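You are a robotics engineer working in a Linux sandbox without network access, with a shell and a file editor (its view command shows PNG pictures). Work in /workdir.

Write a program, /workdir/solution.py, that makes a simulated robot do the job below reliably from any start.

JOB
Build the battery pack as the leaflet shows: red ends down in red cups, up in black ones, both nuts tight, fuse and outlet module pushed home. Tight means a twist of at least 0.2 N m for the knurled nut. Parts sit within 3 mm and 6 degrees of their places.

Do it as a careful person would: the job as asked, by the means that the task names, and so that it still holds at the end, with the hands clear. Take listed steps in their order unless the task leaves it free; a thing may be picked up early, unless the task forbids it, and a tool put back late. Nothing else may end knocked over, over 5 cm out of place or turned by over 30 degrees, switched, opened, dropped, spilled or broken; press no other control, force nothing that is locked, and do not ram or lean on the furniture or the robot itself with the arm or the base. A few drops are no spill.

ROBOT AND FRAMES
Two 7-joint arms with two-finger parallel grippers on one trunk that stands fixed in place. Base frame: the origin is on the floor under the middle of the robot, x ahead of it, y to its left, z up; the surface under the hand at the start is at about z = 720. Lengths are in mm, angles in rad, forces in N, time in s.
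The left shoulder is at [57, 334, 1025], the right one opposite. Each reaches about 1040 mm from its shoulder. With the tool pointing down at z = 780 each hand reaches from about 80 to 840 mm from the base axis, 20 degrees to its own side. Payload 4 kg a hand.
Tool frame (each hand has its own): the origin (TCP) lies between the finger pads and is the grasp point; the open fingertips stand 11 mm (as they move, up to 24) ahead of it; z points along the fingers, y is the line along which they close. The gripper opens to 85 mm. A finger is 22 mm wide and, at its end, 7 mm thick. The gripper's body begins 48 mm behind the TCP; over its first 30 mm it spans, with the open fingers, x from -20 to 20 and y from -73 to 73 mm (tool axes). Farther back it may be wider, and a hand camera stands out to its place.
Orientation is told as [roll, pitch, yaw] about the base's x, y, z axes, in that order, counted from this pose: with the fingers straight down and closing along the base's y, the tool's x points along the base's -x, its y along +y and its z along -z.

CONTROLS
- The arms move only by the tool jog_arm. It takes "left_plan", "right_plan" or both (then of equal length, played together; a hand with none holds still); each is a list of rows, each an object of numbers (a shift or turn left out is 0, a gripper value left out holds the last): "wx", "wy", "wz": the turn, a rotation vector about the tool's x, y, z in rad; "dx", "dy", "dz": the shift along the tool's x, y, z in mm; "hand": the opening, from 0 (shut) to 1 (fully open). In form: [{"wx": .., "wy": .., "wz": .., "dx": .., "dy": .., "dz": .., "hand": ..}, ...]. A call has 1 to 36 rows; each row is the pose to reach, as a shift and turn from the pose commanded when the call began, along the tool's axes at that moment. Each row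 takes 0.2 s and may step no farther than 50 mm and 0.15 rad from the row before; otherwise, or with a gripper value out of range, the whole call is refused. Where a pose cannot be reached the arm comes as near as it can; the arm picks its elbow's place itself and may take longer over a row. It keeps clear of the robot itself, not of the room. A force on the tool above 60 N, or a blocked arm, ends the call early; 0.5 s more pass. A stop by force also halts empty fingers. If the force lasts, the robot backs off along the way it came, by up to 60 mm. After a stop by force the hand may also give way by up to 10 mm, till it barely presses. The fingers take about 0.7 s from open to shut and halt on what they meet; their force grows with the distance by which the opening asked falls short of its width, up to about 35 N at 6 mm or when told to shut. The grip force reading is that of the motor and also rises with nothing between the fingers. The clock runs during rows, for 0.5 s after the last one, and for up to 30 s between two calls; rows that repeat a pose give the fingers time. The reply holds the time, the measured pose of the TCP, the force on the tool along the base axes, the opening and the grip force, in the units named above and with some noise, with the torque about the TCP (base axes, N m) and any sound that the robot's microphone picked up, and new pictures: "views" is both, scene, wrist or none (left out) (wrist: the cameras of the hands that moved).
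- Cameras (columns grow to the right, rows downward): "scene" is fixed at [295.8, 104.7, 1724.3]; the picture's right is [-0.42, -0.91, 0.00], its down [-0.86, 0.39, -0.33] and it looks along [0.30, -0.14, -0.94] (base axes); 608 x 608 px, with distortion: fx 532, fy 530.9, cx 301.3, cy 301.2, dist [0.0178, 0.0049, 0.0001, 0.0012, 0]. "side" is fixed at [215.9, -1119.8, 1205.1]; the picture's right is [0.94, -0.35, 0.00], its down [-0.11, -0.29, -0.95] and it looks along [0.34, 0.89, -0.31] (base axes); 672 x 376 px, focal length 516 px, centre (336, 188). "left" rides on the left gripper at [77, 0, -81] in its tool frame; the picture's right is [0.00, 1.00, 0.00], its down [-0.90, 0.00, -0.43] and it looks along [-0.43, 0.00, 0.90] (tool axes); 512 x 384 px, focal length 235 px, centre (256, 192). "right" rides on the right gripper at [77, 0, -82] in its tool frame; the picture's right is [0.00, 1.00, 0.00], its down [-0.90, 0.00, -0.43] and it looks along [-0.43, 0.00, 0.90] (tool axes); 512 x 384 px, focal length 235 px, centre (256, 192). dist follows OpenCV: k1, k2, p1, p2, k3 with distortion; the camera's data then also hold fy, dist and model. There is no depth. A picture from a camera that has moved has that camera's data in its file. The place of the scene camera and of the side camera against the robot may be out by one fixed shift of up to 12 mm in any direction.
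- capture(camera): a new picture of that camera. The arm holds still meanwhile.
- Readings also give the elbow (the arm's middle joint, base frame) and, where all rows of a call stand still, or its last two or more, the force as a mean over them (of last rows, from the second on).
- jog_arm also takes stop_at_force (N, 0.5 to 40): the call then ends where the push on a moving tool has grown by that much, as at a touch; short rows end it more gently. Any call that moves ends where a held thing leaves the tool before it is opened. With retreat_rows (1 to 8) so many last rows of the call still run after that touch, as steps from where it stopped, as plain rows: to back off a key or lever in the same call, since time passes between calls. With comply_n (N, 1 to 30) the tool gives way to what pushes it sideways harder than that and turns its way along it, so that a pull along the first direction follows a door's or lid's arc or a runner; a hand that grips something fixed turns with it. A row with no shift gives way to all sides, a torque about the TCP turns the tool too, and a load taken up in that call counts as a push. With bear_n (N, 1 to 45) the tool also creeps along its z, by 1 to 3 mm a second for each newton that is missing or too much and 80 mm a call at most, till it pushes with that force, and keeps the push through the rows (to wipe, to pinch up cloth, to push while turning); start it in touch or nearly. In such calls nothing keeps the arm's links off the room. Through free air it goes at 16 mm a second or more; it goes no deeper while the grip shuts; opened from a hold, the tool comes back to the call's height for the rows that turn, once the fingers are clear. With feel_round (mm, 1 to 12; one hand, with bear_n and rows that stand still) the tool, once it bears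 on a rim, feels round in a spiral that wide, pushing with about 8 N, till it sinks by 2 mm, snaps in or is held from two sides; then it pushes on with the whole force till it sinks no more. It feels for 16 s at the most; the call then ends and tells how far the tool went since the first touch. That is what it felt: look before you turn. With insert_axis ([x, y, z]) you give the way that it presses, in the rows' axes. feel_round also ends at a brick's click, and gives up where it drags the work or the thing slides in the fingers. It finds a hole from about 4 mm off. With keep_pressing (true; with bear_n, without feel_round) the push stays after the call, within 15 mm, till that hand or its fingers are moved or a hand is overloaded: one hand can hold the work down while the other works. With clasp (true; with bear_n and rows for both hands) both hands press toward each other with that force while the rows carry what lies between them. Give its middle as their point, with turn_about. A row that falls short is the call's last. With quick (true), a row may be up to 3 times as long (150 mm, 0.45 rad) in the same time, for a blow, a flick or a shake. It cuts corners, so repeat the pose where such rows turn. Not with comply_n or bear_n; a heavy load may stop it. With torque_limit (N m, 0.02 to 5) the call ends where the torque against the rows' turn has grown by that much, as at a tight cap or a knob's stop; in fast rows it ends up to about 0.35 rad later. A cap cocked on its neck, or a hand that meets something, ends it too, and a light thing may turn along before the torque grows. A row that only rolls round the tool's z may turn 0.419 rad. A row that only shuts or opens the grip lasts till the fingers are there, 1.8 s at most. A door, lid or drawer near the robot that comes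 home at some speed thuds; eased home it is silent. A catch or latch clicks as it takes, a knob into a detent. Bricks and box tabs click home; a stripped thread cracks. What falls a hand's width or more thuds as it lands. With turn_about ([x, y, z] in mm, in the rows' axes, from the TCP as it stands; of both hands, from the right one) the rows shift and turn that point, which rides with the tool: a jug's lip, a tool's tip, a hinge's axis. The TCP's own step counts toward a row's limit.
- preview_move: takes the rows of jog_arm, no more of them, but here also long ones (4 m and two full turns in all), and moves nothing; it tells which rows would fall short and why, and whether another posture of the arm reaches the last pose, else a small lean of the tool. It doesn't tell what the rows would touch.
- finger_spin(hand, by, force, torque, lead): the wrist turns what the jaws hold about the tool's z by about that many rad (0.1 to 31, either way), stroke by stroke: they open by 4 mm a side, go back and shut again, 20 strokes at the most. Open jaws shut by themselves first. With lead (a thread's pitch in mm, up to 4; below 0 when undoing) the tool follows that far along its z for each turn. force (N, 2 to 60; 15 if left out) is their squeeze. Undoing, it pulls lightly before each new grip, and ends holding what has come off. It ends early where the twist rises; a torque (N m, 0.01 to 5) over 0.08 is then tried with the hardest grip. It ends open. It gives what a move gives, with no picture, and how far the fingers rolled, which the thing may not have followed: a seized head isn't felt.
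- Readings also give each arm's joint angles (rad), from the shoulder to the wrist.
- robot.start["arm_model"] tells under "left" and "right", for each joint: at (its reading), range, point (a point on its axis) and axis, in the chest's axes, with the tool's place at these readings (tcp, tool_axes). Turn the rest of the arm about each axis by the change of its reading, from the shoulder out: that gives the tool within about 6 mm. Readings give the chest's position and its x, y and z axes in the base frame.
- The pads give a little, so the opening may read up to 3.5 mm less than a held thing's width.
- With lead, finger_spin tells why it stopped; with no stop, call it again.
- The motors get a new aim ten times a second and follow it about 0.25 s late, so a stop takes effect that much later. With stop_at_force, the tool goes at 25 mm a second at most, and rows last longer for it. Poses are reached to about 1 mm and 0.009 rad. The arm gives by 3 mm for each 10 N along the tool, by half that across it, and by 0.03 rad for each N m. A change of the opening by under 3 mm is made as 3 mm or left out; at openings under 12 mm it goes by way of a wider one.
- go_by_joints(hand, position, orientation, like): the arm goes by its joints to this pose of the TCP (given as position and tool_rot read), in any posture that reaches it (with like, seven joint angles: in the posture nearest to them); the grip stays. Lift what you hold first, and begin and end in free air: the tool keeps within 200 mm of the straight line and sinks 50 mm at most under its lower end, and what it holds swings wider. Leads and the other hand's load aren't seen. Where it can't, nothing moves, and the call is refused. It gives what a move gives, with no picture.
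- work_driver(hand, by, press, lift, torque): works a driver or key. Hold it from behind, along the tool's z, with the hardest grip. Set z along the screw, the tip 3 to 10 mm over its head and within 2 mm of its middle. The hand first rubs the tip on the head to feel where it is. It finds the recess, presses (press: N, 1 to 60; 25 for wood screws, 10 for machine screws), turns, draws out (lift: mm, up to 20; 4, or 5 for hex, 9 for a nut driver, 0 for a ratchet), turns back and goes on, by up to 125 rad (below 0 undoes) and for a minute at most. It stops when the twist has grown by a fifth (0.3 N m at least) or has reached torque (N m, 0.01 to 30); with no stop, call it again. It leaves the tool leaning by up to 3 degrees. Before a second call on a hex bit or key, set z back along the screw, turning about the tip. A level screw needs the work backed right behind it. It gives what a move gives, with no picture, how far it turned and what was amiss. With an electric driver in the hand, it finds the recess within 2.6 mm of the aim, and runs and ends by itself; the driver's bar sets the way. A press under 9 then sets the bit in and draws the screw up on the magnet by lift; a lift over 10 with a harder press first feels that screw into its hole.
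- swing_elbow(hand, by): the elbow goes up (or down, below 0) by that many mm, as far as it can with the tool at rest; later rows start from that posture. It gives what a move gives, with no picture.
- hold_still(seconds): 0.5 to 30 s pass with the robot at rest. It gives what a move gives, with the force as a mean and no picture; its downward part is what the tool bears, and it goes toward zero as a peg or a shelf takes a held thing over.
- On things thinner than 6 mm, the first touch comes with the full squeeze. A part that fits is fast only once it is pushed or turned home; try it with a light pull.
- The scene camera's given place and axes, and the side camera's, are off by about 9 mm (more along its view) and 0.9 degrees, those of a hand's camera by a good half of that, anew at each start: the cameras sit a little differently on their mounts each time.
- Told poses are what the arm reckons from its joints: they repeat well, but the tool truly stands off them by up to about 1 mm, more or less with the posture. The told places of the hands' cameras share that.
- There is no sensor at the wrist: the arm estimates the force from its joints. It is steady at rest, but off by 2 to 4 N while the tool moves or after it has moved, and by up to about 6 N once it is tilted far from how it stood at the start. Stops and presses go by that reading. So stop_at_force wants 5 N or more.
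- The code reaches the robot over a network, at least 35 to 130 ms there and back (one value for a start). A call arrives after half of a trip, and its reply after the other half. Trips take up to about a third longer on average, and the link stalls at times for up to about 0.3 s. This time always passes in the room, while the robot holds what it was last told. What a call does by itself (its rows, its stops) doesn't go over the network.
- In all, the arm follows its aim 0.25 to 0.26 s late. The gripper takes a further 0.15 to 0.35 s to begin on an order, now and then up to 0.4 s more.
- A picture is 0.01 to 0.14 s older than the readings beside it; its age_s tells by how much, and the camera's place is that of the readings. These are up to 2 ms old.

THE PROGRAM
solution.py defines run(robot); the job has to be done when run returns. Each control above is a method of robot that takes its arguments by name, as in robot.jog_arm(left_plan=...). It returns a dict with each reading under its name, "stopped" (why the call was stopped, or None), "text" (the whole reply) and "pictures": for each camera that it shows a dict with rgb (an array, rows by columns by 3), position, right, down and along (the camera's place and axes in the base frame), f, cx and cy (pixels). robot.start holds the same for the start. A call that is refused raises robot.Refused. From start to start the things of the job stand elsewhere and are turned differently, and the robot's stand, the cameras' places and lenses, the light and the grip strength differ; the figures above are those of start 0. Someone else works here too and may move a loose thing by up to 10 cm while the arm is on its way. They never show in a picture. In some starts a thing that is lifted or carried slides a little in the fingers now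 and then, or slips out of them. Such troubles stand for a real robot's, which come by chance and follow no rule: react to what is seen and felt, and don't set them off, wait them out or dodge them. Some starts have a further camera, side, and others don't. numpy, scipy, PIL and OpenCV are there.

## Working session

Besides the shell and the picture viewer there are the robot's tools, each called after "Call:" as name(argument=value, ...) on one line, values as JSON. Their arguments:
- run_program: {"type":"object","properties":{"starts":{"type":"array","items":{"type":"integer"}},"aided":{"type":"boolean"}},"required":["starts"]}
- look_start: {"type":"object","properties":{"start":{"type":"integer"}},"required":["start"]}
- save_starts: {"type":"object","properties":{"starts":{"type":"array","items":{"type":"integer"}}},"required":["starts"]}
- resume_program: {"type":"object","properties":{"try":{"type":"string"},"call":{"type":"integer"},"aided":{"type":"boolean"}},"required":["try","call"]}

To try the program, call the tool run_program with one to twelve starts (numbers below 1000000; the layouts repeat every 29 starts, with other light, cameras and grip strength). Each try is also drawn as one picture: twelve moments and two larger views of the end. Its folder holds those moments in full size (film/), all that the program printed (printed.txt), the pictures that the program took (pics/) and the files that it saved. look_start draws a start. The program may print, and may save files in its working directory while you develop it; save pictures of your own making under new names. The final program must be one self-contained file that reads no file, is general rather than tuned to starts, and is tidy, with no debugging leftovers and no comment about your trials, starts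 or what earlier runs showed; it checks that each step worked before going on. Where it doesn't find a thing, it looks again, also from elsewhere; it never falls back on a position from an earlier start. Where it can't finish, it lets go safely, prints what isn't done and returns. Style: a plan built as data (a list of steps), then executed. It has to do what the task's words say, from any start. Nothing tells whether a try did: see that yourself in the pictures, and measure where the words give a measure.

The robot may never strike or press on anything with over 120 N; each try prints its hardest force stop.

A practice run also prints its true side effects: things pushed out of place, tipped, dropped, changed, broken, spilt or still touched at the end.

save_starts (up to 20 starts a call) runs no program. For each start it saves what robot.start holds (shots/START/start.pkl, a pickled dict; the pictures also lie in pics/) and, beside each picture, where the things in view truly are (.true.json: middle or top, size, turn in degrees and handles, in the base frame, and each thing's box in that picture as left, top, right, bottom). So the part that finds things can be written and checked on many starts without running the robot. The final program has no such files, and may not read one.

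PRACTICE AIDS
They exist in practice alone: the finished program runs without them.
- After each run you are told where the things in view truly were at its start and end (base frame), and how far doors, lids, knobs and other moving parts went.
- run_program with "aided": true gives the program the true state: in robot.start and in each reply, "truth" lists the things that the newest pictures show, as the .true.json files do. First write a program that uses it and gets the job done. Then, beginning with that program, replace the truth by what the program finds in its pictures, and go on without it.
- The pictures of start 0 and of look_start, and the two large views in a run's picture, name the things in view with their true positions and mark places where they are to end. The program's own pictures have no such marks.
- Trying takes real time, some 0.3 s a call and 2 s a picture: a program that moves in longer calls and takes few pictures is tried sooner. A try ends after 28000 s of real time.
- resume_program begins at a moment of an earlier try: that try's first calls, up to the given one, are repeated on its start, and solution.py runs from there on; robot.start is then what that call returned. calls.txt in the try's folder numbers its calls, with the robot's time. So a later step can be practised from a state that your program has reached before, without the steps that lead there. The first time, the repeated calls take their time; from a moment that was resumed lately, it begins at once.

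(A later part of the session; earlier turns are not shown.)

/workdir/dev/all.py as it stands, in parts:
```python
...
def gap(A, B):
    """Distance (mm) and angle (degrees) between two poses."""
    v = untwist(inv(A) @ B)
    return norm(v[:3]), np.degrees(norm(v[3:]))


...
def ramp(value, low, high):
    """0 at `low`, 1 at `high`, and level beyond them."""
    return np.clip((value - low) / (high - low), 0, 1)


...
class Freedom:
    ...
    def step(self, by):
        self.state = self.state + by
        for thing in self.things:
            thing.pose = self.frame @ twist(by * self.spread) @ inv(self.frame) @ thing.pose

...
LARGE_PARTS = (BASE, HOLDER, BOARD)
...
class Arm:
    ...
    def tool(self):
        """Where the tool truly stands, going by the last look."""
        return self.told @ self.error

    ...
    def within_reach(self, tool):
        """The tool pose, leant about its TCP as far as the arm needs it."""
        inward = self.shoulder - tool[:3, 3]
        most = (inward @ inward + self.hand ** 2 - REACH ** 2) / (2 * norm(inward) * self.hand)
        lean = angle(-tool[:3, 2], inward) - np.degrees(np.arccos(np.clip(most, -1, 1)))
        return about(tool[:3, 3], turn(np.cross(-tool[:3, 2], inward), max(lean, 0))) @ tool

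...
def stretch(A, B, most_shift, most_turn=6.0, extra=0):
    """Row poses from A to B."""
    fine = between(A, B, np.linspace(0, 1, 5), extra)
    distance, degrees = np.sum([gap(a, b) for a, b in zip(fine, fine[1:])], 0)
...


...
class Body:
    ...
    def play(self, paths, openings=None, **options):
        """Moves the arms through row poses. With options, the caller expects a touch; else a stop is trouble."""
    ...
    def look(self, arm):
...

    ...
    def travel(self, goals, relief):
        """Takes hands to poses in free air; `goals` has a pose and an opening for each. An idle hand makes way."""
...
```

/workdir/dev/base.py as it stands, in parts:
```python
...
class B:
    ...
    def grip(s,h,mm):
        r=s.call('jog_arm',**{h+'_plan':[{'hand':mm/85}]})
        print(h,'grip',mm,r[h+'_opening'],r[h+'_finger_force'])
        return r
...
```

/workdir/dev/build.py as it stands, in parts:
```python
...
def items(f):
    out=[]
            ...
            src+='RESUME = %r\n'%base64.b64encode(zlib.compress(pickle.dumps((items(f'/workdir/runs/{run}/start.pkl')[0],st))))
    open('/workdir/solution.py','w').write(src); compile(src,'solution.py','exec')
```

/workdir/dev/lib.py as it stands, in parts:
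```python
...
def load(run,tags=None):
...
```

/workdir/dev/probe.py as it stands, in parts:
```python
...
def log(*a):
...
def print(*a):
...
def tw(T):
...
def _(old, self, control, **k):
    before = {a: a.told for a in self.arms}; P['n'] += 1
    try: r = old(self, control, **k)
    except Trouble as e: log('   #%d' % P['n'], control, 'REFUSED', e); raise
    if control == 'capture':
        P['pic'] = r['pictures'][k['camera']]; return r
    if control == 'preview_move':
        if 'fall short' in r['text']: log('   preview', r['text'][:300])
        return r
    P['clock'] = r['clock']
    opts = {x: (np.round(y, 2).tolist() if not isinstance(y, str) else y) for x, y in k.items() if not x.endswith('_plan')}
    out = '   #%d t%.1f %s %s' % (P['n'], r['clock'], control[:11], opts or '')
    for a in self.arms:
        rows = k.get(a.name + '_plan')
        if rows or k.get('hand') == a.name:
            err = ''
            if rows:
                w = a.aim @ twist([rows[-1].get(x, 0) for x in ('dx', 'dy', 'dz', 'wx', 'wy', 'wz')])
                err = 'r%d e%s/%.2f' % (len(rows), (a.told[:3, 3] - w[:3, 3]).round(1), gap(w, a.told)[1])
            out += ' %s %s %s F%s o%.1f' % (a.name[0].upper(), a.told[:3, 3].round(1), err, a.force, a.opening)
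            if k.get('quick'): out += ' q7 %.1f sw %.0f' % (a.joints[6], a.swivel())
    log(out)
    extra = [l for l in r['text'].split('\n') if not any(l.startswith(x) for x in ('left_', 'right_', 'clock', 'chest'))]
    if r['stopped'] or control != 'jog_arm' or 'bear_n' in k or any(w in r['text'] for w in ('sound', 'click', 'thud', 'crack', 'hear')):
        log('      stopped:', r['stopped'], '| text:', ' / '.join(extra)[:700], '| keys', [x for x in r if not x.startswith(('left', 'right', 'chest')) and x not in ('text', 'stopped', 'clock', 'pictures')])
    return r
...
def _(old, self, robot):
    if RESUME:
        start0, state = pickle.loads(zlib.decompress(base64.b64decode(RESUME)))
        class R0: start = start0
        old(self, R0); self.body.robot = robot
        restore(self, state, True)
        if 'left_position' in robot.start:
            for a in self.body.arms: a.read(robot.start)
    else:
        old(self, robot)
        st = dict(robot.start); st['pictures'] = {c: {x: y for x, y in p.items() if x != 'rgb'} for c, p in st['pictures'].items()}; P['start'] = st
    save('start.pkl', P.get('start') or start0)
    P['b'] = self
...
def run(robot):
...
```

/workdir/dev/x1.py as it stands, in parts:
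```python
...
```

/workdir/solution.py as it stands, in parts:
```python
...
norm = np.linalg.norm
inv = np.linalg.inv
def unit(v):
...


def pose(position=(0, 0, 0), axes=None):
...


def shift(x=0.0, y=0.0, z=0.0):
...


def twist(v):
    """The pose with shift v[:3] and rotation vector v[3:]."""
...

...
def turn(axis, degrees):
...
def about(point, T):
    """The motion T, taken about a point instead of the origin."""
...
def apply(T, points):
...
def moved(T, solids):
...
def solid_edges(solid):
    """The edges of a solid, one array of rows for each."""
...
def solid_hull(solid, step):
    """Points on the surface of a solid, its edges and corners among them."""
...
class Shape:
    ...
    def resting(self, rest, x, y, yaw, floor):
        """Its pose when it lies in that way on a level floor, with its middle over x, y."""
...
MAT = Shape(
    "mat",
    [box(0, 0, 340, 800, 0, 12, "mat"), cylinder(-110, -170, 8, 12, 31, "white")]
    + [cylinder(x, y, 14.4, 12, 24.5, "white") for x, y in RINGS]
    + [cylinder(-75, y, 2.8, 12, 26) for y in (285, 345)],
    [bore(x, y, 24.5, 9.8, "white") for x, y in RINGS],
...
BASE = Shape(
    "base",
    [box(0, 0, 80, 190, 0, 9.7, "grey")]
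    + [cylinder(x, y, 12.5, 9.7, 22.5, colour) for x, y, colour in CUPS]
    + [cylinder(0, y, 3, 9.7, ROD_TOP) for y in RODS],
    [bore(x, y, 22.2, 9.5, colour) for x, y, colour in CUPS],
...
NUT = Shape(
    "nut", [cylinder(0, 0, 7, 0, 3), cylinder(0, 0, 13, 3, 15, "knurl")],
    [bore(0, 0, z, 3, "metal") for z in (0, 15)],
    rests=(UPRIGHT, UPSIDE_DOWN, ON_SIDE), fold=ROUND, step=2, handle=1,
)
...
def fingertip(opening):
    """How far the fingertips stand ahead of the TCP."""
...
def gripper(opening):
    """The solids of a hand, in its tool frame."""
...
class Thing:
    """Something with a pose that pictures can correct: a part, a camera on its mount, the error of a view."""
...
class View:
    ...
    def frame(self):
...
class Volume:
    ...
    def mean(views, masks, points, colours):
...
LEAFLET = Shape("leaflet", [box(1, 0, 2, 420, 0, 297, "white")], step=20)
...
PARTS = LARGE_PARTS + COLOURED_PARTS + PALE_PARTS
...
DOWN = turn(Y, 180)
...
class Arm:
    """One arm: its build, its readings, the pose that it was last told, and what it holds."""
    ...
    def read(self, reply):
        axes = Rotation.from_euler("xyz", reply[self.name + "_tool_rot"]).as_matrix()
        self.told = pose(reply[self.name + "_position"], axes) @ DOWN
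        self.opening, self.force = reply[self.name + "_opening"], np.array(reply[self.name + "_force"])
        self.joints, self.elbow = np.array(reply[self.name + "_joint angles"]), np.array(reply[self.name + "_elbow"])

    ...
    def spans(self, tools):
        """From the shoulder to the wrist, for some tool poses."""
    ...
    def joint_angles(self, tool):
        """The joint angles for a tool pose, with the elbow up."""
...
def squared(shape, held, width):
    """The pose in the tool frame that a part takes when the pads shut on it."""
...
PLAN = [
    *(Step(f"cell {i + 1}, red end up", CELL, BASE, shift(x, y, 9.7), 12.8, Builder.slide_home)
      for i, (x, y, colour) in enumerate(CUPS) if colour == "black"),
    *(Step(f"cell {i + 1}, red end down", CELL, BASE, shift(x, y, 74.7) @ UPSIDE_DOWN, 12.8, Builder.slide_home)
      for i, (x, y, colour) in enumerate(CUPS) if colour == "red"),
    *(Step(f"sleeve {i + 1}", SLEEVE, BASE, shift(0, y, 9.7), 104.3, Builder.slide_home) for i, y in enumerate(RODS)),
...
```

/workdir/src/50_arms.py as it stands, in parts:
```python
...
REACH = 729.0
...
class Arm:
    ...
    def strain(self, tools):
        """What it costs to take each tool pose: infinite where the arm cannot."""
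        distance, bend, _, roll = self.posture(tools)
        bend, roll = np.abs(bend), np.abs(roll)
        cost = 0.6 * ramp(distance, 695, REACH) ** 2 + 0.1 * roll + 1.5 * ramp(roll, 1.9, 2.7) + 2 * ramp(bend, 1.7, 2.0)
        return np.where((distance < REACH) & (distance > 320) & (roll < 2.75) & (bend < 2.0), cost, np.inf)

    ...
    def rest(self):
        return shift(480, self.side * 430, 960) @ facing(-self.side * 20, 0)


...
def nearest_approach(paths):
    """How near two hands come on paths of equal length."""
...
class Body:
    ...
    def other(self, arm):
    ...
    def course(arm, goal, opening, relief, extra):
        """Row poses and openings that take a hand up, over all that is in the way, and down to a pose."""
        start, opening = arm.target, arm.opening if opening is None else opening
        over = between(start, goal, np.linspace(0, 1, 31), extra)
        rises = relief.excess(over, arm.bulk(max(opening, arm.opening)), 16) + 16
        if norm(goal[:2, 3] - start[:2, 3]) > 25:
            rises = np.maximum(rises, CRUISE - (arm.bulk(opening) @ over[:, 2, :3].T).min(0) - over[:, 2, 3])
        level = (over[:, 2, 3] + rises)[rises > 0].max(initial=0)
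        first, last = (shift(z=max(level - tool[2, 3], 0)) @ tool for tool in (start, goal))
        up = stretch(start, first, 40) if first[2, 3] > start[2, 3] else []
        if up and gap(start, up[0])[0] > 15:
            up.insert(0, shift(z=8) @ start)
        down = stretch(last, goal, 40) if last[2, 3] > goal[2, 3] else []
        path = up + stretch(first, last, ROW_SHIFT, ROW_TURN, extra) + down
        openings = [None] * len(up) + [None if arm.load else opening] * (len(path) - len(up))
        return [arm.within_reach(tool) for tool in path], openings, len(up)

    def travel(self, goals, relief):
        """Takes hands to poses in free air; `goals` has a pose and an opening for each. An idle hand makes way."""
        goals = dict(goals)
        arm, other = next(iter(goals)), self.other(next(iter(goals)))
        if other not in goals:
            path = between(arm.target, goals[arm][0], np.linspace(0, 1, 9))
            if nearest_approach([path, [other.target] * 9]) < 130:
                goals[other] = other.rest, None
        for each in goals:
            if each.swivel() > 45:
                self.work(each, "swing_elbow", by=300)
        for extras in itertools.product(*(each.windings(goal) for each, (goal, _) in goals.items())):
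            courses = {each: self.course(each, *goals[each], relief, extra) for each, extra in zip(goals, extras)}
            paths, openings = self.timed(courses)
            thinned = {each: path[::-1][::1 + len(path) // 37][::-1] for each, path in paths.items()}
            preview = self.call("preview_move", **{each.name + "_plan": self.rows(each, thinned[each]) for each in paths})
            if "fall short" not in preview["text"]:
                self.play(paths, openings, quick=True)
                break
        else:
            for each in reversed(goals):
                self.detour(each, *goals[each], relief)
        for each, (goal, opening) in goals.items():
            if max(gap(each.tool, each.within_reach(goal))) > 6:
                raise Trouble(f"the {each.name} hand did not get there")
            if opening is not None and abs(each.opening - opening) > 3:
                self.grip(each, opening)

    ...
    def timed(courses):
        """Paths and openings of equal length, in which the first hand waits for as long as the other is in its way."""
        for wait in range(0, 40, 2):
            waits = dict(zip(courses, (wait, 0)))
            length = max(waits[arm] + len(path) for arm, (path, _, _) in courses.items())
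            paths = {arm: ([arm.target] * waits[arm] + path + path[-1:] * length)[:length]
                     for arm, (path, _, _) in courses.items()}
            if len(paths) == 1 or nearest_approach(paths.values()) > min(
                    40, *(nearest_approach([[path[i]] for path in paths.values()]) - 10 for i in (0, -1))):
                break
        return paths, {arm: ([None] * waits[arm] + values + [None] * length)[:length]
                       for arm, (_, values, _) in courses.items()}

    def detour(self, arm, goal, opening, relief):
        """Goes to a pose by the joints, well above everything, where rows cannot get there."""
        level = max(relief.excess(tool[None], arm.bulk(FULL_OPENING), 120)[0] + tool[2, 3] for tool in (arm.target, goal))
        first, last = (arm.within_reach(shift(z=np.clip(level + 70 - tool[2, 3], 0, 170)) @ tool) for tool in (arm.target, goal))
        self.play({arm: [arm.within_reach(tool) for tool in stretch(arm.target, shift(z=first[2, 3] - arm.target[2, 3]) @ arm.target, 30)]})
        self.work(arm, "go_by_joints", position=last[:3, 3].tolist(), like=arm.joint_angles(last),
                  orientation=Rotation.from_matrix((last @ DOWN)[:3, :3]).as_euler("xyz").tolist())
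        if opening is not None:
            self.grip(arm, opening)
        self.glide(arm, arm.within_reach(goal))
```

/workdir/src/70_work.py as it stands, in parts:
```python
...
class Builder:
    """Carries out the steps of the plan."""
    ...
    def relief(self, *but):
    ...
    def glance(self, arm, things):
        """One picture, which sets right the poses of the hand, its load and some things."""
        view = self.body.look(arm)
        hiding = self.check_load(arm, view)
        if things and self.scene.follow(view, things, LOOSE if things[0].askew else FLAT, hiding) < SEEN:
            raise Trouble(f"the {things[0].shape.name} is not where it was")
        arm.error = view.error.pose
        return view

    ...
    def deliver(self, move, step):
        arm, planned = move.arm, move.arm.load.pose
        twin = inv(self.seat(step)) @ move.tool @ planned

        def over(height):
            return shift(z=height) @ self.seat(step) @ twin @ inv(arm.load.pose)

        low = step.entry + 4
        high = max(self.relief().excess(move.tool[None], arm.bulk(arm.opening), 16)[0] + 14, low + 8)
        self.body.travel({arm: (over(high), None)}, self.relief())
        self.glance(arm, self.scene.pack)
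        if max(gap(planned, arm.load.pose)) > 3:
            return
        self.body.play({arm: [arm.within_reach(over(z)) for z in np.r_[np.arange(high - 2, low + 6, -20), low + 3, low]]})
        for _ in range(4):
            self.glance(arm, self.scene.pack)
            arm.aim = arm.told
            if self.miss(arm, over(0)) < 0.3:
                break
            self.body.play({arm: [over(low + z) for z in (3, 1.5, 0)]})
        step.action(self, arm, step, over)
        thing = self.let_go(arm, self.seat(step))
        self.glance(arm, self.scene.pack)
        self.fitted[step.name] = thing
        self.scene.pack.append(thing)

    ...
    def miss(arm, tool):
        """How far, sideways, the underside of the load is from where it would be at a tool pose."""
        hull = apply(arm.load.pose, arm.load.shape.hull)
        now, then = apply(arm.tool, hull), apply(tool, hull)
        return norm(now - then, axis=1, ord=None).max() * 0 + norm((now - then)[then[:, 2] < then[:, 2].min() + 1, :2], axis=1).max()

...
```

```bash
cd /workdir; sed -i 's/(np.round(y, 2).tolist() if not isinstance(y, str) else y)/(np.round(y, 2).tolist() if not isinstance(y, (str, bool)) else y)/' dev/probe.py
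cat > dev/fake.py <<'E'
"""python fake.py layout [event ...]: runs solution.py against a kinematic stand-in."""
import sys,os,pickle,time
os.makedirs('/tmp/fake%s'%sys.argv[1],exist_ok=True); os.chdir('/tmp/fake%s'%sys.argv[1]); os.system('rm -f *')
exec(compile(open('/workdir/solution.py').read(),'/workdir/solution.py','exec'))
SHP={s.name:s for s in PARTS}
RGB={None:(.6,.6,.62),'mat':(.43,.58,.69),'wood':(.62,.48,.36),'blue':(.15,.25,.75),'red':(.8,.15,.13),'green':(.2,.5,.25),'yellow':(.85,.72,.2),'orange':(.9,.4,.1),'white':(.9,.9,.9),'grey':(.7,.7,.7),'metal':(.72,.72,.74),'knurl':(.6,.6,.6),'black':(.12,.12,.13)}
def render(frame,solids,spots):
    u,v=np.meshgrid(np.arange(512)-255.5,np.arange(384)-191.5); D=np.dstack([u/235,v/235,0*u+1])@frame[:3,:3].T; o=frame[:3,3]
    depth=np.where(D[...,2]<0,(720-o[2])/np.minimum(D[...,2],-1e-6),1e5); img=np.zeros((384,512,3))+RGB['wood']
    for s in solids:
        L=apply(inv(frame),solid_hull(s._replace(round=False),1000))
        if (L[:,2]<1).all(): continue
        if (L[:,2]<1).any(): lo,hi=(0,0),(512,384)
        else: px=L[:,:2]/L[:,2:]*235+[256,192]; lo=np.clip(px.min(0)-1,0,[512,384]).astype(int); hi=np.clip(px.max(0)+2,0,[512,384]).astype(int)
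        sl=slice(lo[1],hi[1]),slice(lo[0],hi[0]); d=D[sl]@s.frame[:3,:3]
        if not d.size: continue
        d[np.abs(d)<1e-9]=1e-9; p=apply(inv(s.frame),o); a,b=(-s.half-p)/d,(s.half-p)/d; en=np.minimum(a,b); ax=en.argmax(2); t0,t1=en.max(2),np.maximum(a,b).min(2)
        n=-np.sign(d)*np.eye(3)[ax]
        if s.round:
            q=(d[...,:2]**2).sum(2); m=-(d[...,:2]@p[:2])/q; sp=m*m-(p[:2]@p[:2]-s.half[0]**2)/q; sp=np.sign(sp)*np.sqrt(np.abs(sp))
            side=m-sp>t0; t0=np.maximum(t0,m-sp); t1=np.minimum(t1,m+sp); n=np.where(side[...,None],(p+d*t0[...,None])*[1,1,0]/s.half[0],n)
        hit=(t0<t1)&(t0>0)&(t0<depth[sl]); depth[sl][hit]=t0[hit]; img[sl][hit]=np.outer(0.72+0.28*(n[hit]@s.frame[:3,:3].T@unit([.3,.2,1])),RGB[s.colour])
    W=o+D*depth[...,None]
    for c,r in spots:
        m=(np.abs(W[...,0]-c[0])<r)&(np.abs(W[...,1]-c[1])<r); m[m]=norm(W[m]-c,axis=1)<r; img[m]*=0.45
    return (np.clip(cv2.GaussianBlur(img,(0,0),0.6)+np.random.randn(384,512,3)*0.008,0,1)*255).astype(np.uint8)
class Fake:
    class Refused(Exception): pass
    def __init__(s,layout,events):
        s.start=pickle.load(open(f'/workdir/shots/{layout}/start.pkl','rb')); s.A={n:Arm(n,s.start) for n in('left','right')}; s.t=0; s.events=events; s.picks=0; s.n=0
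        for a in s.A.values(): a.loadp=None; a.true=a.told_mount@twist([2,-1,2,.003,-.004,.002])
        m,fx,th=pickle.load(open(f'/workdir/dev/S{layout}.pkl','rb')); s.mat=m; s.things=[Thing(SHP[n],p) for n,p,_ in th]
        f=fx[len(MAT.solids)].frame; s.fixed=moved(m,MAT.solids)+moved(f@shift(-10,0,-6),LEAFLET.solids); s.steps=list(PLAN)
    def one(s,shape): return next(t for t in s.things if t.shape is shape)
    def reply(s,stopped=None,text=''):
        r=dict(clock=s.t,stopped=stopped,text=text)
        for n,a in s.A.items():
            q=np.array(a.joint_angles(a.told)); out=unit(a.spans(a.told))
            r.update({n+'_position':a.told[:3,3].tolist(),n+'_tool_rot':Rotation.from_matrix((a.told@DOWN)[:3,:3]).as_euler('xyz').tolist(),n+'_opening':a.opening,n+'_force':[0,0,0],n+'_mean force':[0,0,0],n+'_finger_force':0,n+'_joint angles':q,n+'_elbow':a.shoulder+out*300+Z*200})
        return r
    def capture(s,camera):
        a=s.A[camera]; so=s.fixed+[x for t in s.things for x in t.solids]
        for b in s.A.values(): so+=moved(b.told,[x._replace(colour='black') for x in gripper(b.opening)[:9 if b is a else 14]])
        spots=[(apply(t.pose,rows[:,:3].mean(0)),norm(rows[0,:3]-rows[:,:3].mean(0))) for t in s.things+[Thing(MAT,s.mat)] for rows,_ in t.shape.edges[sum(len(solid_edges(x)) for x in t.shape.solids):]]
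        F=a.told@a.told_mount; return dict(stopped=None,text='',pictures={camera:dict(rgb=render(a.told@a.true,so,spots),position=F[:3,3],right=F[:3,0],down=F[:3,1],along=F[:3,2],f=235.,cx=256.,cy=192.)})
    def preview_move(s,**k): return dict(text='every row is in reach',stopped=None)
    def support(s,t):
        z=apply(t.pose,t.shape.hull)[:,2].min(); on=(np.abs(apply(inv(s.mat),t.middle)[:2])<[170,400]).all(); drop=z-720-12*on
        for st in s.steps:
            if st.shape is t.shape and st.host is not t.shape:
                d=t.middle-apply(s.one(st.host).pose@st.offset,t.shape.middle)
                if norm(d[:2])<4 and d[2]>-6: return d[2]-(st.entry if norm(d[:2])>1.2 and d[2]>st.entry-1 or st.shape is NUT and d[2]>st.entry-1 else 0)
        return drop
    def set_hand(s,a,w):
        if a.load and w>a.width: t,a.load=a.load,None; t.pose=t.pose if any(b.load is t for b in s.A.values()) else shift(z=-s.support(t))@t.pose
        if not a.load and w<a.opening:
            for t in s.things:
                L=apply(inv(a.told)@t.pose,t.shape.hull); m=(np.abs(L[:,0])<11)&(np.abs(L[:,1])<a.opening/2+.5)&(L[:,2]<fingertip(np.ptp(L[:,1]) if np.ptp(L[:,1])<80 else 40))&(L[:,2]>-20)
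                if m.sum()>3 and np.ptp(L[m,1])>max(w,4) and t.shape is not BASE:
                    a.loadp=squared(t.shape,inv(a.told)@t.pose,20); L=apply(a.loadp,t.shape.hull); a.load=t; a.width=np.ptp(L[m,1]); s.picks+=1; a.since=0
        a.opening=a.width-1.5 if a.load else max(w,0.5)
    def jog_arm(s,stop_at_force=None,bear_n=None,**k):
        stopped=None; s.t+=.55; s.n+=1
        for n,a in s.A.items():
            rows=k.get(n+'_plan'); 
            if not rows: continue
            assert len(rows)<=36; A=a.aim; prev=np.zeros(6); s.t+=.2*len(rows)/len([x for x in k if x.endswith('plan')])
            for row in rows:
                v=np.array([row.get(x,0) for x in('dx','dy','dz','wx','wy','wz')],float); f=3 if k.get('quick') else 1
                if norm((v-prev)[:3])>50*f or norm((v-prev)[3:])>.15*f: raise s.Refused('row too long %s'%(v-prev))
                prev=v; a.aim=a.told=A@twist(v)
                if norm(a.spans(a.told))>736: builtins.print('FAKE: out of reach',norm(a.spans(a.told)))
                if a.load:
                    a.load.pose=a.told@a.loadp; d=s.support(a.load); a.since+=1
                    if stop_at_force and d<0: a.aim=a.told=shift(z=-d)@a.told; a.load.pose=a.told@a.loadp; stopped='touch'; break
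                    if a.since==6 and 'slide%d'%s.picks in s.events: a.loadp=about([0,0,15],turn(Y,6))@shift(1,0,4)@a.loadp; builtins.print('FAKE: slide')
                    if a.since==6 and 'drop%d'%s.picks in s.events:
                        t=a.load; a.load=None; a.opening=.5; t.pose=t.shape.resting(t.shape.rests[-1],640,s.mat[1,3]-70,33,732); stopped='left the tool'; builtins.print('FAKE: drop'); break
                if 'hand' in row: s.set_hand(a,row['hand']*85)
            if bear_n and a.load: d=s.support(a.load); a.aim=a.told=shift(z=-d)@a.told; a.load.pose=a.told@a.loadp
        for e in s.events:
            if e.startswith('move') and int(e.split(':')[1])==s.n: t=s.one(SHP[e.split(':')[2]]); t.pose=shift(*eval(e.split(':')[3]))@t.pose; builtins.print('FAKE: moved')
        return s.reply(stopped)
    def finger_spin(s,hand,by,force=15,torque=None,lead=0):
        a=s.A[hand]; s.set_hand(a,0); t=a.load; left=t.pose[2,3]-s.one(BASE).pose[2,3]-90; d=min(by/6.283*1.0,left)
        t.pose=shift(z=-d)@t.pose; a.load=None; a.opening=34; a.aim=a.told=a.told@shift(z=by/6.283*lead if d<left else d); s.t+=30
        r=s.reply('the twist reached the torque' if d==left else None); return r
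    def swing_elbow(s,**k): return s.reply()
    def hold_still(s,**k): return s.reply()
import builtins
F=Fake(int(sys.argv[1]),sys.argv[2:]); t0=time.time(); run(F)
builtins.print('real %.0f'%(time.time()-t0),[ (st.name,round(min(norm(t.middle-apply(F.one(st.host).pose@st.offset,t.shape.middle)) for t in F.things if t.shape is st.shape),1)) for st in PLAN])
E
python dev/build.py x1.py; cd dev; python fake.py 0; head -c 6000 /tmp/fake0/log.txt
```

```text
END t71 calls 77
real 30 [('cell 1, red end up', np.float64(0.2)), ('cell 2, red end up', np.float64(0.2)), ('cell 3, red end down', np.float64(0.2))]
start 0 True
STEP cell 1, red end up t0 call 0
   #2 t3.8 jog_arm {'quick': True} L [554.7 278.8 949. ] r16 e[0. 0. 0.]/0.00 F[0 0 0] o85.0 q7 3.0 sw 0 R [ 551.6 -190.4  977.1] r16 e[0. 0. 0.]/0.00 F[0 0 0] o85.0 q7 -0.7 sw 0
   #3 t6.3 jog_arm {'quick': True} L [554.7 278.8 949. ] r10 e[-0. -0. -0.]/0.00 F[0 0 0] o85.0 q7 3.0 sw 0 R [ 585.  -174.4  941.6] r10 e[-0.  0.  0.]/0.00 F[0 0 0] o85.0 q7 -3.0 sw 0
   #7 t7.7 jog_arm {'quick': True} L [583.4  74.4 942.5] r4 e[ 0. -0.  0.]/0.00 F[0 0 0] o85.0 q7 3.1 sw 0 R [ 556.  -379.4  948. ] r4 e[-0.  0. -0.]/0.00 F[0 0 0] o85.0 q7 -3.0 sw 0
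   #11 t11.0 jog_arm {'quick': True} L [711.   74.8 956.3] r14 e[-0.  0.  0.]/0.00 F[0 0 0] o85.0 q7 0.1 sw 0 R [ 726.7 -390.6  954.8] r14 e[-0.  0.  0.]/0.00 F[0 0 0] o85.0 q7 0.2 sw 0
   #15 t12.4 jog_arm {'quick': True} L [727.4 291.2 956.3] r4 e[-0.  0.  0.]/0.00 F[0 0 0] o85.0 q7 -0.1 sw 0 R [ 710.  -174.6  954.8] r4 e[-0.  0.  0.]/0.00 F[0 0 0] o85.0 q7 0.3 sw 0
   #19 t14.1 jog_arm {'quick': True} L [557.1 201.2 958.3] r6 e[ 0. -0.  0.]/0.00 F[0 0 0] o85.0 q7 -0.4 sw 0 R [ 690.6 -176.   948. ] r6 e[-0. -0.  0.]/0.00 F[0 0 0] o85.0 q7 1.3 sw 0
   #23 t16.3 jog_arm {'quick': True} L [691.2  74.7 949. ] r8 e[ 0. -0.  0.]/0.00 F[0 0 0] o85.0 q7 1.2 sw 0 R [ 556.2 -300.6  956.9] r8 e[ 0. -0.  0.]/0.00 F[0 0 0] o85.0 q7 -0.1 sw 0
STOCK missing [] base[719 -40 788] hold[549  91 752] boar[ 669 -300  751] blue[ 749 -327  737] red [ 769 -200  737] fuse[ 812 -252  740]/90 cell[638 277 765] cell[566 394 729]/90 blac[ 602 -222  737] cell[806 218 765] cell[576 272 765] cell[624 121 765] cell[799  10 765] cell[821 349 765] cell[498 245 765] nut[549 -69 740] nut[ 562 -143  740] slee[625 208 760] slee[760 234 760] outl[ 558 -391  747]
 MOVE fetch right cost 1.0 [620.7 117.7 802.2] z [ 0.19  0.19 -0.96] y [ 0.71 -0.71 -0.  ] 18.0 1.7s
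   #27 t18.2 jog_arm {'quick': True} L [480. 430. 960.] r7 e[-0. -0.  0.]/0.00 F[0 0 0] o85.0 q7 0.6 sw 0 R [620.7 117.7 839.2] r7 e[-0. -0.  0.]/0.00 F[0 0 0] o38.0 q7 0.2 sw 0
   v13 follow cell merit 0.83 moved [0.32 0.31 0.  ] 0.01 err [-0.02 -0.    0.01]
   #29 t20.0 jog_arm {'stop_at_force': 10} R [621.  118.  802.2] r6 e[-0. -0.  0.]/0.00 F[0 0 0] o38.0
   #30 t20.7 jog_arm  R [621.  118.  802.2] r1 e[-0. -0.  0.]/0.00 F[0 0 0] o16.4
 MOVE seat right cost 0.3 [736.3  -3.1 811.3] z [ 0.07  0.27 -0.96] y [ 0.97 -0.26  0.  ] None 0.0s
   #32 t23.5 jog_arm {'quick': True} R [736.4  -3.  838.2] r11 e[-0.  0. -0.]/0.00 F[0 0 0] o16.4 q7 1.0 sw 0
   v14 load cell merit 0.87 off [-0.03 -0.01 -0.   -0.03 -0.06 -0.02] 
   v14 follow base merit 0.91 moved [0.12 0.43 0.26] 0.10 err [-0.01 -0.    0.  ]
   #34 t24.6 jog_arm  R [736.6  -2.5 828.3] r3 e[-0.  0. -0.]/0.00 F[0 0 0] o16.4
   v15 load cell merit 0.89 off [-0.03 -0.03 -0.01 -0.02 -0.13 -0.01] 
   v15 follow base merit 0.92 moved [0.01 0.03 0.  ] 0.04 err [-0.  0. -0.]
   #36 t27.2 jog_arm {'stop_at_force': 7.0} R [736.6  -2.5 811.2] r10 e[ 0.  -0.   1.7]/0.00 F[0 0 0] o16.4
      stopped: touch | text:  | keys []
   #37 t27.9 jog_arm  R [736.6  -2.5 811.2] r1 e[0. 0. 0.]/0.00 F[0 0 0] o32.0
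   #38 t29.1 jog_arm  R [736.6  -2.5 853.2] r3 e[-0. -0.  0.]/0.00 F[0 0 0] o32.0
   v16 follow base merit 0.89 moved [-0.05 -0.   -0.01] 0.08 err [-0. -0. -0.]
STEP cell 2, red end up t29 call 39
 MOVE fetch right cost 0.3 [497.4 243.6 802.7] z [ 0.07  0.07 -0.99] y [ 0.71 -0.7   0.  ] 18.0 1.2s
   #41 t31.6 jog_arm {'quick': True} L [480. 430. 960.] r10 e[-0. -0.  0.]/0.00 F[0 0 0] o85.0 q7 0.6 sw 0 R [497.4 243.6 837.5] r10 e[-0. -0.  0.]/0.00 F[0 0 0] o38.0 q7 -0.1 sw 0
   v17 follow cell merit 0.86 moved [0.5  0.29 0.  ] 0.07 err [-0.01 -0.   -0.01]
   #43 t33.2 jog_arm {'stop_at_force': 10} R [497.9 243.9 802.7] r5 e[-0. -0.  0.]/0.00 F[0 0 0] o38.0
   #44 t33.9 jog_arm  R [497.9 243.9 802.7] r1 e[-0. -0.  0.]/0.00 F[0 0 0] o16.4
 MOVE seat right cost 0.0 [700.3   0.8 812. ] z [ 0.09  0.05 -0.99] y [ 0.5  -0.87  0.  ] None 0.0s
   #46 t41.7 jog_arm {'quick': True} L [480. 430. 960.] r36 e[-0. -0.  0.]/0.00 F[0 0 0] o85.0 q7 0.6 sw 0 R [497.9 243.9 802.7] r36 e[-0. -0.  0.]/0.00 F[0 0 0] o16.4 q7 -0.1 sw 0
   #47 t44.4 jog_arm {'quick': True} L [480. 430. 960.] r11 e[-0. -0.  0.]/0.00 F[0 0 0] o85.0 q7 0.6 sw 0 R [700.4   0.8 843.4] r11 e[-0.  0. -0.]/0.00 F[0 0 0] o16.4 q7 0.0 sw 0
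   v18 load cell merit 0.87 off [-0.02 -0.03 -0.01 -0.05  0.   -0.01] 
   v18 follow base merit 0.86 moved [ 0.35 -0.21 -0.14] 0.03 err [-0.   -0.01 -0.  ]
   #49 t45.6 jog_arm  R [700.7   0.5 828.7] r3 e[-0.  0. -0.]/0.00 F[0 0 0] o16.4
   v19 load cell merit 0.86 off [-0.03 -0.05 -0.    0.   -0.07  0.  ] 
   v19 follow base merit 0.87 moved [ 0.03 -0.01 -0.02] 0.03 err [ 0. -0. -0.]
   #51 t48.1 jog_arm {'stop_at_force': 7.0} R [700.7   0.5 811.7] r10 e[0.  0.  1.8]/0.00 F[0 0 0] o16.4
      stopped: touch | text:  | keys []
   #52 t48.9 jog_arm  R [700.7   0.5 811.7] r1 e[0. 0. 0.]/0.00 F[0 0 0] o32.0
   #53 t50.0 jog_arm  R [700.7   0.5 853.7] r3 e[-0. -0.  0.]/0.00 F[0 0 0] o32.0
   v20 follow base merit 0.86 moved [-0.02 -0.06 -0.07] 0.03 err [ 0. -0. -0.]
STEP cell 3, red end down t50 call 54
 MOVE fetch left cost 2.9 [637.7 276.8 802.8] z [-0.  0. -1.] y [-0. -1. -0.] 18.0 1.0s
   #56 t51.3 jog_arm {'quick': True} L [637.7 276.8 837. ] r4 e[-0.  0. -0.]/0.00 F[0 0 0] o38.0 q7 -0.1 sw 0
   v21 follow cell merit 0.87 moved [ 0.54 -0.1   0.  ] 0.00 err [-0.01 -0.   -0.01]
   #58 t52.9 jog_arm {'stop_at_force': 10} L [638.3 276.7 802.8] r5 e[-0.  0. -0.]/0.00 F[0 0 0] o38.0
   #59 t53.6 jog_arm  L [638.3 276.7 802.8] r1 e[-0.  0. -0.]/0.00 F[0 0 0] o16.4
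 MOVE pass left cost 2.9 [588.4 -61.9 903.7] z [ 0.04 -0.99 -0.1 ] y [0.91 0.   0.41] 18.0 0.0s
   #61 t57.0 jog_arm {'quick': True} L [588.4 -61.9 903.6] r14 e[ 0. -0. -0.]/0.00 F[0 0 0] o16.4 q7 -0.1 sw 0 R [ 587.4 -207.7  905.9] r14 e[ 0. -0. -0.]/0.00 F[0 0 0] o34.0 q7 -0.1 sw 0
   v22 load cell merit 0.90 off [-0.03 -0.01 -0.01 -0.    0.01 -0.  ] 
   #63 t57.9 jog_arm  R [ 589.3 -162.   901.5] r2 e[ 0. -
```

```bash
cd /workdir; python - <<'E'
p='src/50_arms.py'; s=open(p).read()
a=s.index("        for wait in range(0, 40, 2):"); b=s.index("    def detour")
s=s[:a]+'''        options = []
        for wait in range(0, 2 + len(list(courses.values())[-1][0]) if len(courses) > 1 else 1, 2):
            waits = dict(zip(courses, (wait, 0)))
            length = max(waits[arm] + len(path) for arm, (path, _) in courses.items())
            paths = {arm: ([arm.target] * waits[arm] + path + path[-1:] * length)[:length] for arm, (path, _) in courses.items()}
            openings = {arm: ([None] * waits[arm] + values + [None] * length)[:length] for arm, (_, values) in courses.items()}
            options.append((min(nearest_approach(paths.values()), 40) - wait if len(paths) > 1 else 0, paths, openings))
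        return max(options, key=lambda option: option[0])[1:]

'''+s[b:]
s=s.replace("for tool in path], openings, len(up)","for tool in path], openings")
s=s.replace("shift(480, self.side * 430, 960)","shift(450, self.side * 470, 980)")
s=s.replace('''            if nearest_approach([path, [other.target] * 9]) < 130:''','''            if nearest_approach([path, [other.target] * 9]) < 130 and gap(other.target, other.rest)[0] > 10:''')
s=s.replace('''        return np.where((distance < REACH)''','''        cost += 2.5 * ramp(-self.side * (self.spans(tools) + self.shoulder)[..., 1], 0, 250)
        return np.where((distance < REACH)''')
open(p,'w').write(s)
E
python dev/build.py x1.py; cd dev; (python fake.py 3 & python fake.py 4; wait; python fake.py 13); grep -h "MOVE\|!!" /tmp/fake{3,4,13}/log.txt
```

```text
END t87 calls 44
real 25 [('nut 2', np.float64(19.9))]
holder: the base is not where it was
holder: the base is not where it was
holder: the base is not where it was
Not done: holder; red link
END t62 calls 71
real 29 [('sleeve 1', np.float64(0.0)), ('sleeve 2', np.float64(0.2)), ('holder', np.float64(63.4)), ('red link', np.float64(219.7))]
END t48 calls 55
real 24 [('fuse', np.float64(0.1)), ('outlet module', np.float64(0.1))]
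 MOVE fetch left cost 1.6 [738.   63.8 790.7] z [ 0.27 -0.07 -0.96] y [-0.26 -0.97  0.  ] 16.0 0.6s
 MOVE seat left cost 0.9 [716.1 -57.9 799.3] z [ 0.2  -0.2  -0.96] y [-0.7  -0.71  0.  ] None 0.0s
 MOVE fetch right cost 1.8 [614.8  93.2 792.8] z [-0.01  0.03 -1.  ] y [0.97 0.26 0.  ] 16.0 0.4s
 MOVE seat right cost 0.7 [ 720.8 -218.4  802.3] z [ 0.03  0.   -1.  ] y [ 0.26 -0.97  0.  ] None 0.0s
 MOVE fetch right cost 0.4 [549.9 -10.6 755.5] z [ 0. -0. -1.] y [1. 0. 0.] 59.0 0.2s
 MOVE seat right cost 0.2 [ 721.3 -139.8  812.3] z [-0. -0. -1.] y [ 1.  0. -0.] None 0.0s
!! holder: the base is not where it was
 MOVE seat right cost 0.2 [ 721.3 -139.8  812.3] z [ 0. -0. -1.] y [1. 0. 0.] None 0.0s
!! holder: the base is not where it was
 MOVE seat right cost 0.2 [ 721.3 -139.8  812.3] z [ 0. -0. -1.] y [1. 0. 0.] None 0.0s
!! holder: the base is not where it was
!! Not done: holder; red link
 MOVE fetch right cost 0.0 [ 562.6 -402.4  756.9] z [ 0. -0. -1.] y [-0.26 -0.97 -0.  ] 26.0 0.2s
 MOVE seat right cost 0.0 [ 720.  -168.3  846.1] z [-0. -0. -1.] y [ 0.26 -0.97  0.  ] None 0.0s
 MOVE fetch right cost 7.3 [ 714.6 -348.7  759.7] z [ 0.61  0.5  -0.62] y [-0.64  0.77  0.  ] 21.2 0.4s
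 MOVE seat right cost 1.6 [ 649.7 -222.7  788.8] z [ 0.62 -0.   -0.79] y [-0. -1.  0.] None 0.0s
 MOVE fetch right cost 0.3 [ 532.2 -322.5  767.1] z [-0.  0. -1.] y [-0.92 -0.39  0.  ] 29.5 0.3s
 MOVE seat right cost 0.2 [ 669.6 -267.9  782.8] z [ 0.01  0.   -1.  ] y [ 1.   -0.    0.01] None 0.0s
```

```bash
cd /tmp/fake3; grep -A6 "holder" log.txt | head -30; ls
```

```text
STEP holder t48 call 53
 MOVE fetch right cost 0.4 [549.9 -10.6 755.5] z [ 0. -0. -1.] y [1. 0. 0.] 59.0 0.2s
   #55 t50.6 jog_arm {'quick': True} R [549.9 -10.6 780.4] r11 e[-0.  0.  0.]/0.00 F[0 0 0] o79.0 q7 1.0 sw 0
   v21 follow holder merit 0.93 moved [0.03 0.61 0.18] 0.15 err [-0.01 -0.    0.  ]
   #57 t51.9 jog_arm {'stop_at_force': 10} R [550.   -9.9 755.7] r4 e[-0.  0.  0.]/0.00 F[0 0 0] o79.0
   #58 t52.7 jog_arm  R [550.   -9.9 755.7] r1 e[-0.  0.  0.]/0.00 F[0 0 0] o57.5
 MOVE seat right cost 0.2 [ 721.3 -139.8  812.3] z [-0. -0. -1.] y [ 1.  0. -0.] None 0.0s
   #60 t55.2 jog_arm {'quick': True} R [ 721.3 -139.8  875.7] r10 e[ 0.  0. -0.]/0.00 F[0 0 0] o57.5 q7 1.3 sw 0
   v22 load holder merit 0.92 off [0.   0.   0.02 0.01 0.01 0.02] 
   v22 follow base merit 0.00 moved [0. 0. 0.] 0.00 err [0. 0. 0.]
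!! holder: the base is not where it was
   #62 t56.4 jog_arm  L [ 450.  470. 1030.] r3 e[-0. -0.  0.]/0.00 F[0 0 0] o30.0
   #63 t57.5 jog_arm  R [ 721.3 -139.8  925.7] r3 e[ 0.  0. -0.]/0.00 F[0 0 0] o57.5
 MOVE seat right cost 0.2 [ 721.3 -139.8  812.3] z [ 0. -0. -1.] y [1. 0. 0.] None 0.0s
   #65 t58.5 jog_arm {'quick': True} R [ 721.3 -139.8  875.7] r2 e[-0. -0. -0.]/0.00 F[0 0 0] o57.5 q7 1.3 sw 0
   v23 load holder merit 0.92 off [0.   0.   0.02 0.   0.01 0.02] 
   v23 follow base merit 0.00 moved [0. 0. 0.] 0.00 err [0. 0. 0.]
!! holder: the base is not where it was
   #67 t59.6 jog_arm  L [ 450.  470. 1080.] r3 e[-0. -0.  0.]/0.00 F[0 0 0] o30.0
   #68 t60.8 jog_arm  R [ 721.3 -139.8  925.7] r3 e[ 0. -0. -0.]/0.00 F[0 0 0] o57.5
 MOVE seat right cost 0.2 [ 721.3 -139.8  812.3] z [ 0. -0. -1.] y [1. 0. 0.] None 0.0s
   #70 t61.7 jog_arm {'quick': True} R [ 721.3 -139.8  875.7] r2 e[-0. -0. -0.]/0.00 F[0 0 0] o57.5 q7 1.3 sw 0
   v24 load holder merit 0.92 off [0.   0.   0.02 0.01 0.   0.02] 
   v24 follow base merit 0.00 moved [0. 0. 0.] 0.00 err [0. 0. 0.]
!! holder: the base is not where it was
!! Not done: holder; red link
END t62 calls 71
g013.jpg
g014.jpg
g015.jpg
g016.jpg
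g017.jpg
g018.jpg
g019.jpg
g020.jpg
g021.jpg
g022.jpg
g023.jpg
g024.jpg
log.txt
start.pkl
states.pkl
views.pkl
```

```bash
cd /workdir; python - <<'E'
p='src/70_work.py'; s=open(p).read()
s=s.replace('''        self.body.travel({arm: (over(high), None)}, self.relief())
''','''        covering = step.shape in LARGE_PARTS
        self.body.travel({arm: (shift(-70 * covering) @ over(high), None)}, self.relief())
''')
s=s.replace('''        self.body.play({arm: [arm.within_reach(over(z)) for z in np.r_[np.arange(high - 2, low + 6, -20), low + 3, low]]})
        for _ in range(4):
            self.glance(arm, self.scene.pack)
''','''        path = stretch(arm.target, over(high), 25) + stretch(over(high), over(low + 3), 20) + [over(low)]
        self.body.play({arm: [arm.within_reach(tool) for tool in path]})
        for _ in range(4):
            self.glance(arm, [] if covering else self.scene.pack)
''')
s=s.replace('''        arm.error = view.error.pose
''','''        if things:
            arm.error = view.error.pose
''')
s=s.replace("norm(now - then, axis=1, ord=None).max() * 0 + ","")
s=s.replace('''        view = self.body.look(arm)
        hiding''','''        view = self.body.look(arm)
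        view.error.pose = np.eye(4) if things else arm.error
        hiding''')
open(p,'w').write(s)
E
cat >> dev/probe.py <<'E'
_miss = Builder.miss
def miss(arm, tool):
    m = _miss(arm, tool); log('   miss %.2f' % m, tw(inv(pose(tool[:3, 3])) @ arm.tool @ inv(tool) @ pose(tool[:3, 3]))); return m
Builder.miss = staticmethod(miss)
E
python dev/build.py x1.py; cd dev; python fake.py 3
```

```text
END t73 calls 81
real 28 [('sleeve 1', np.float64(0.1)), ('sleeve 2', np.float64(0.3)), ('holder', np.float64(0.1)), ('red link', np.float64(0.2))]
```

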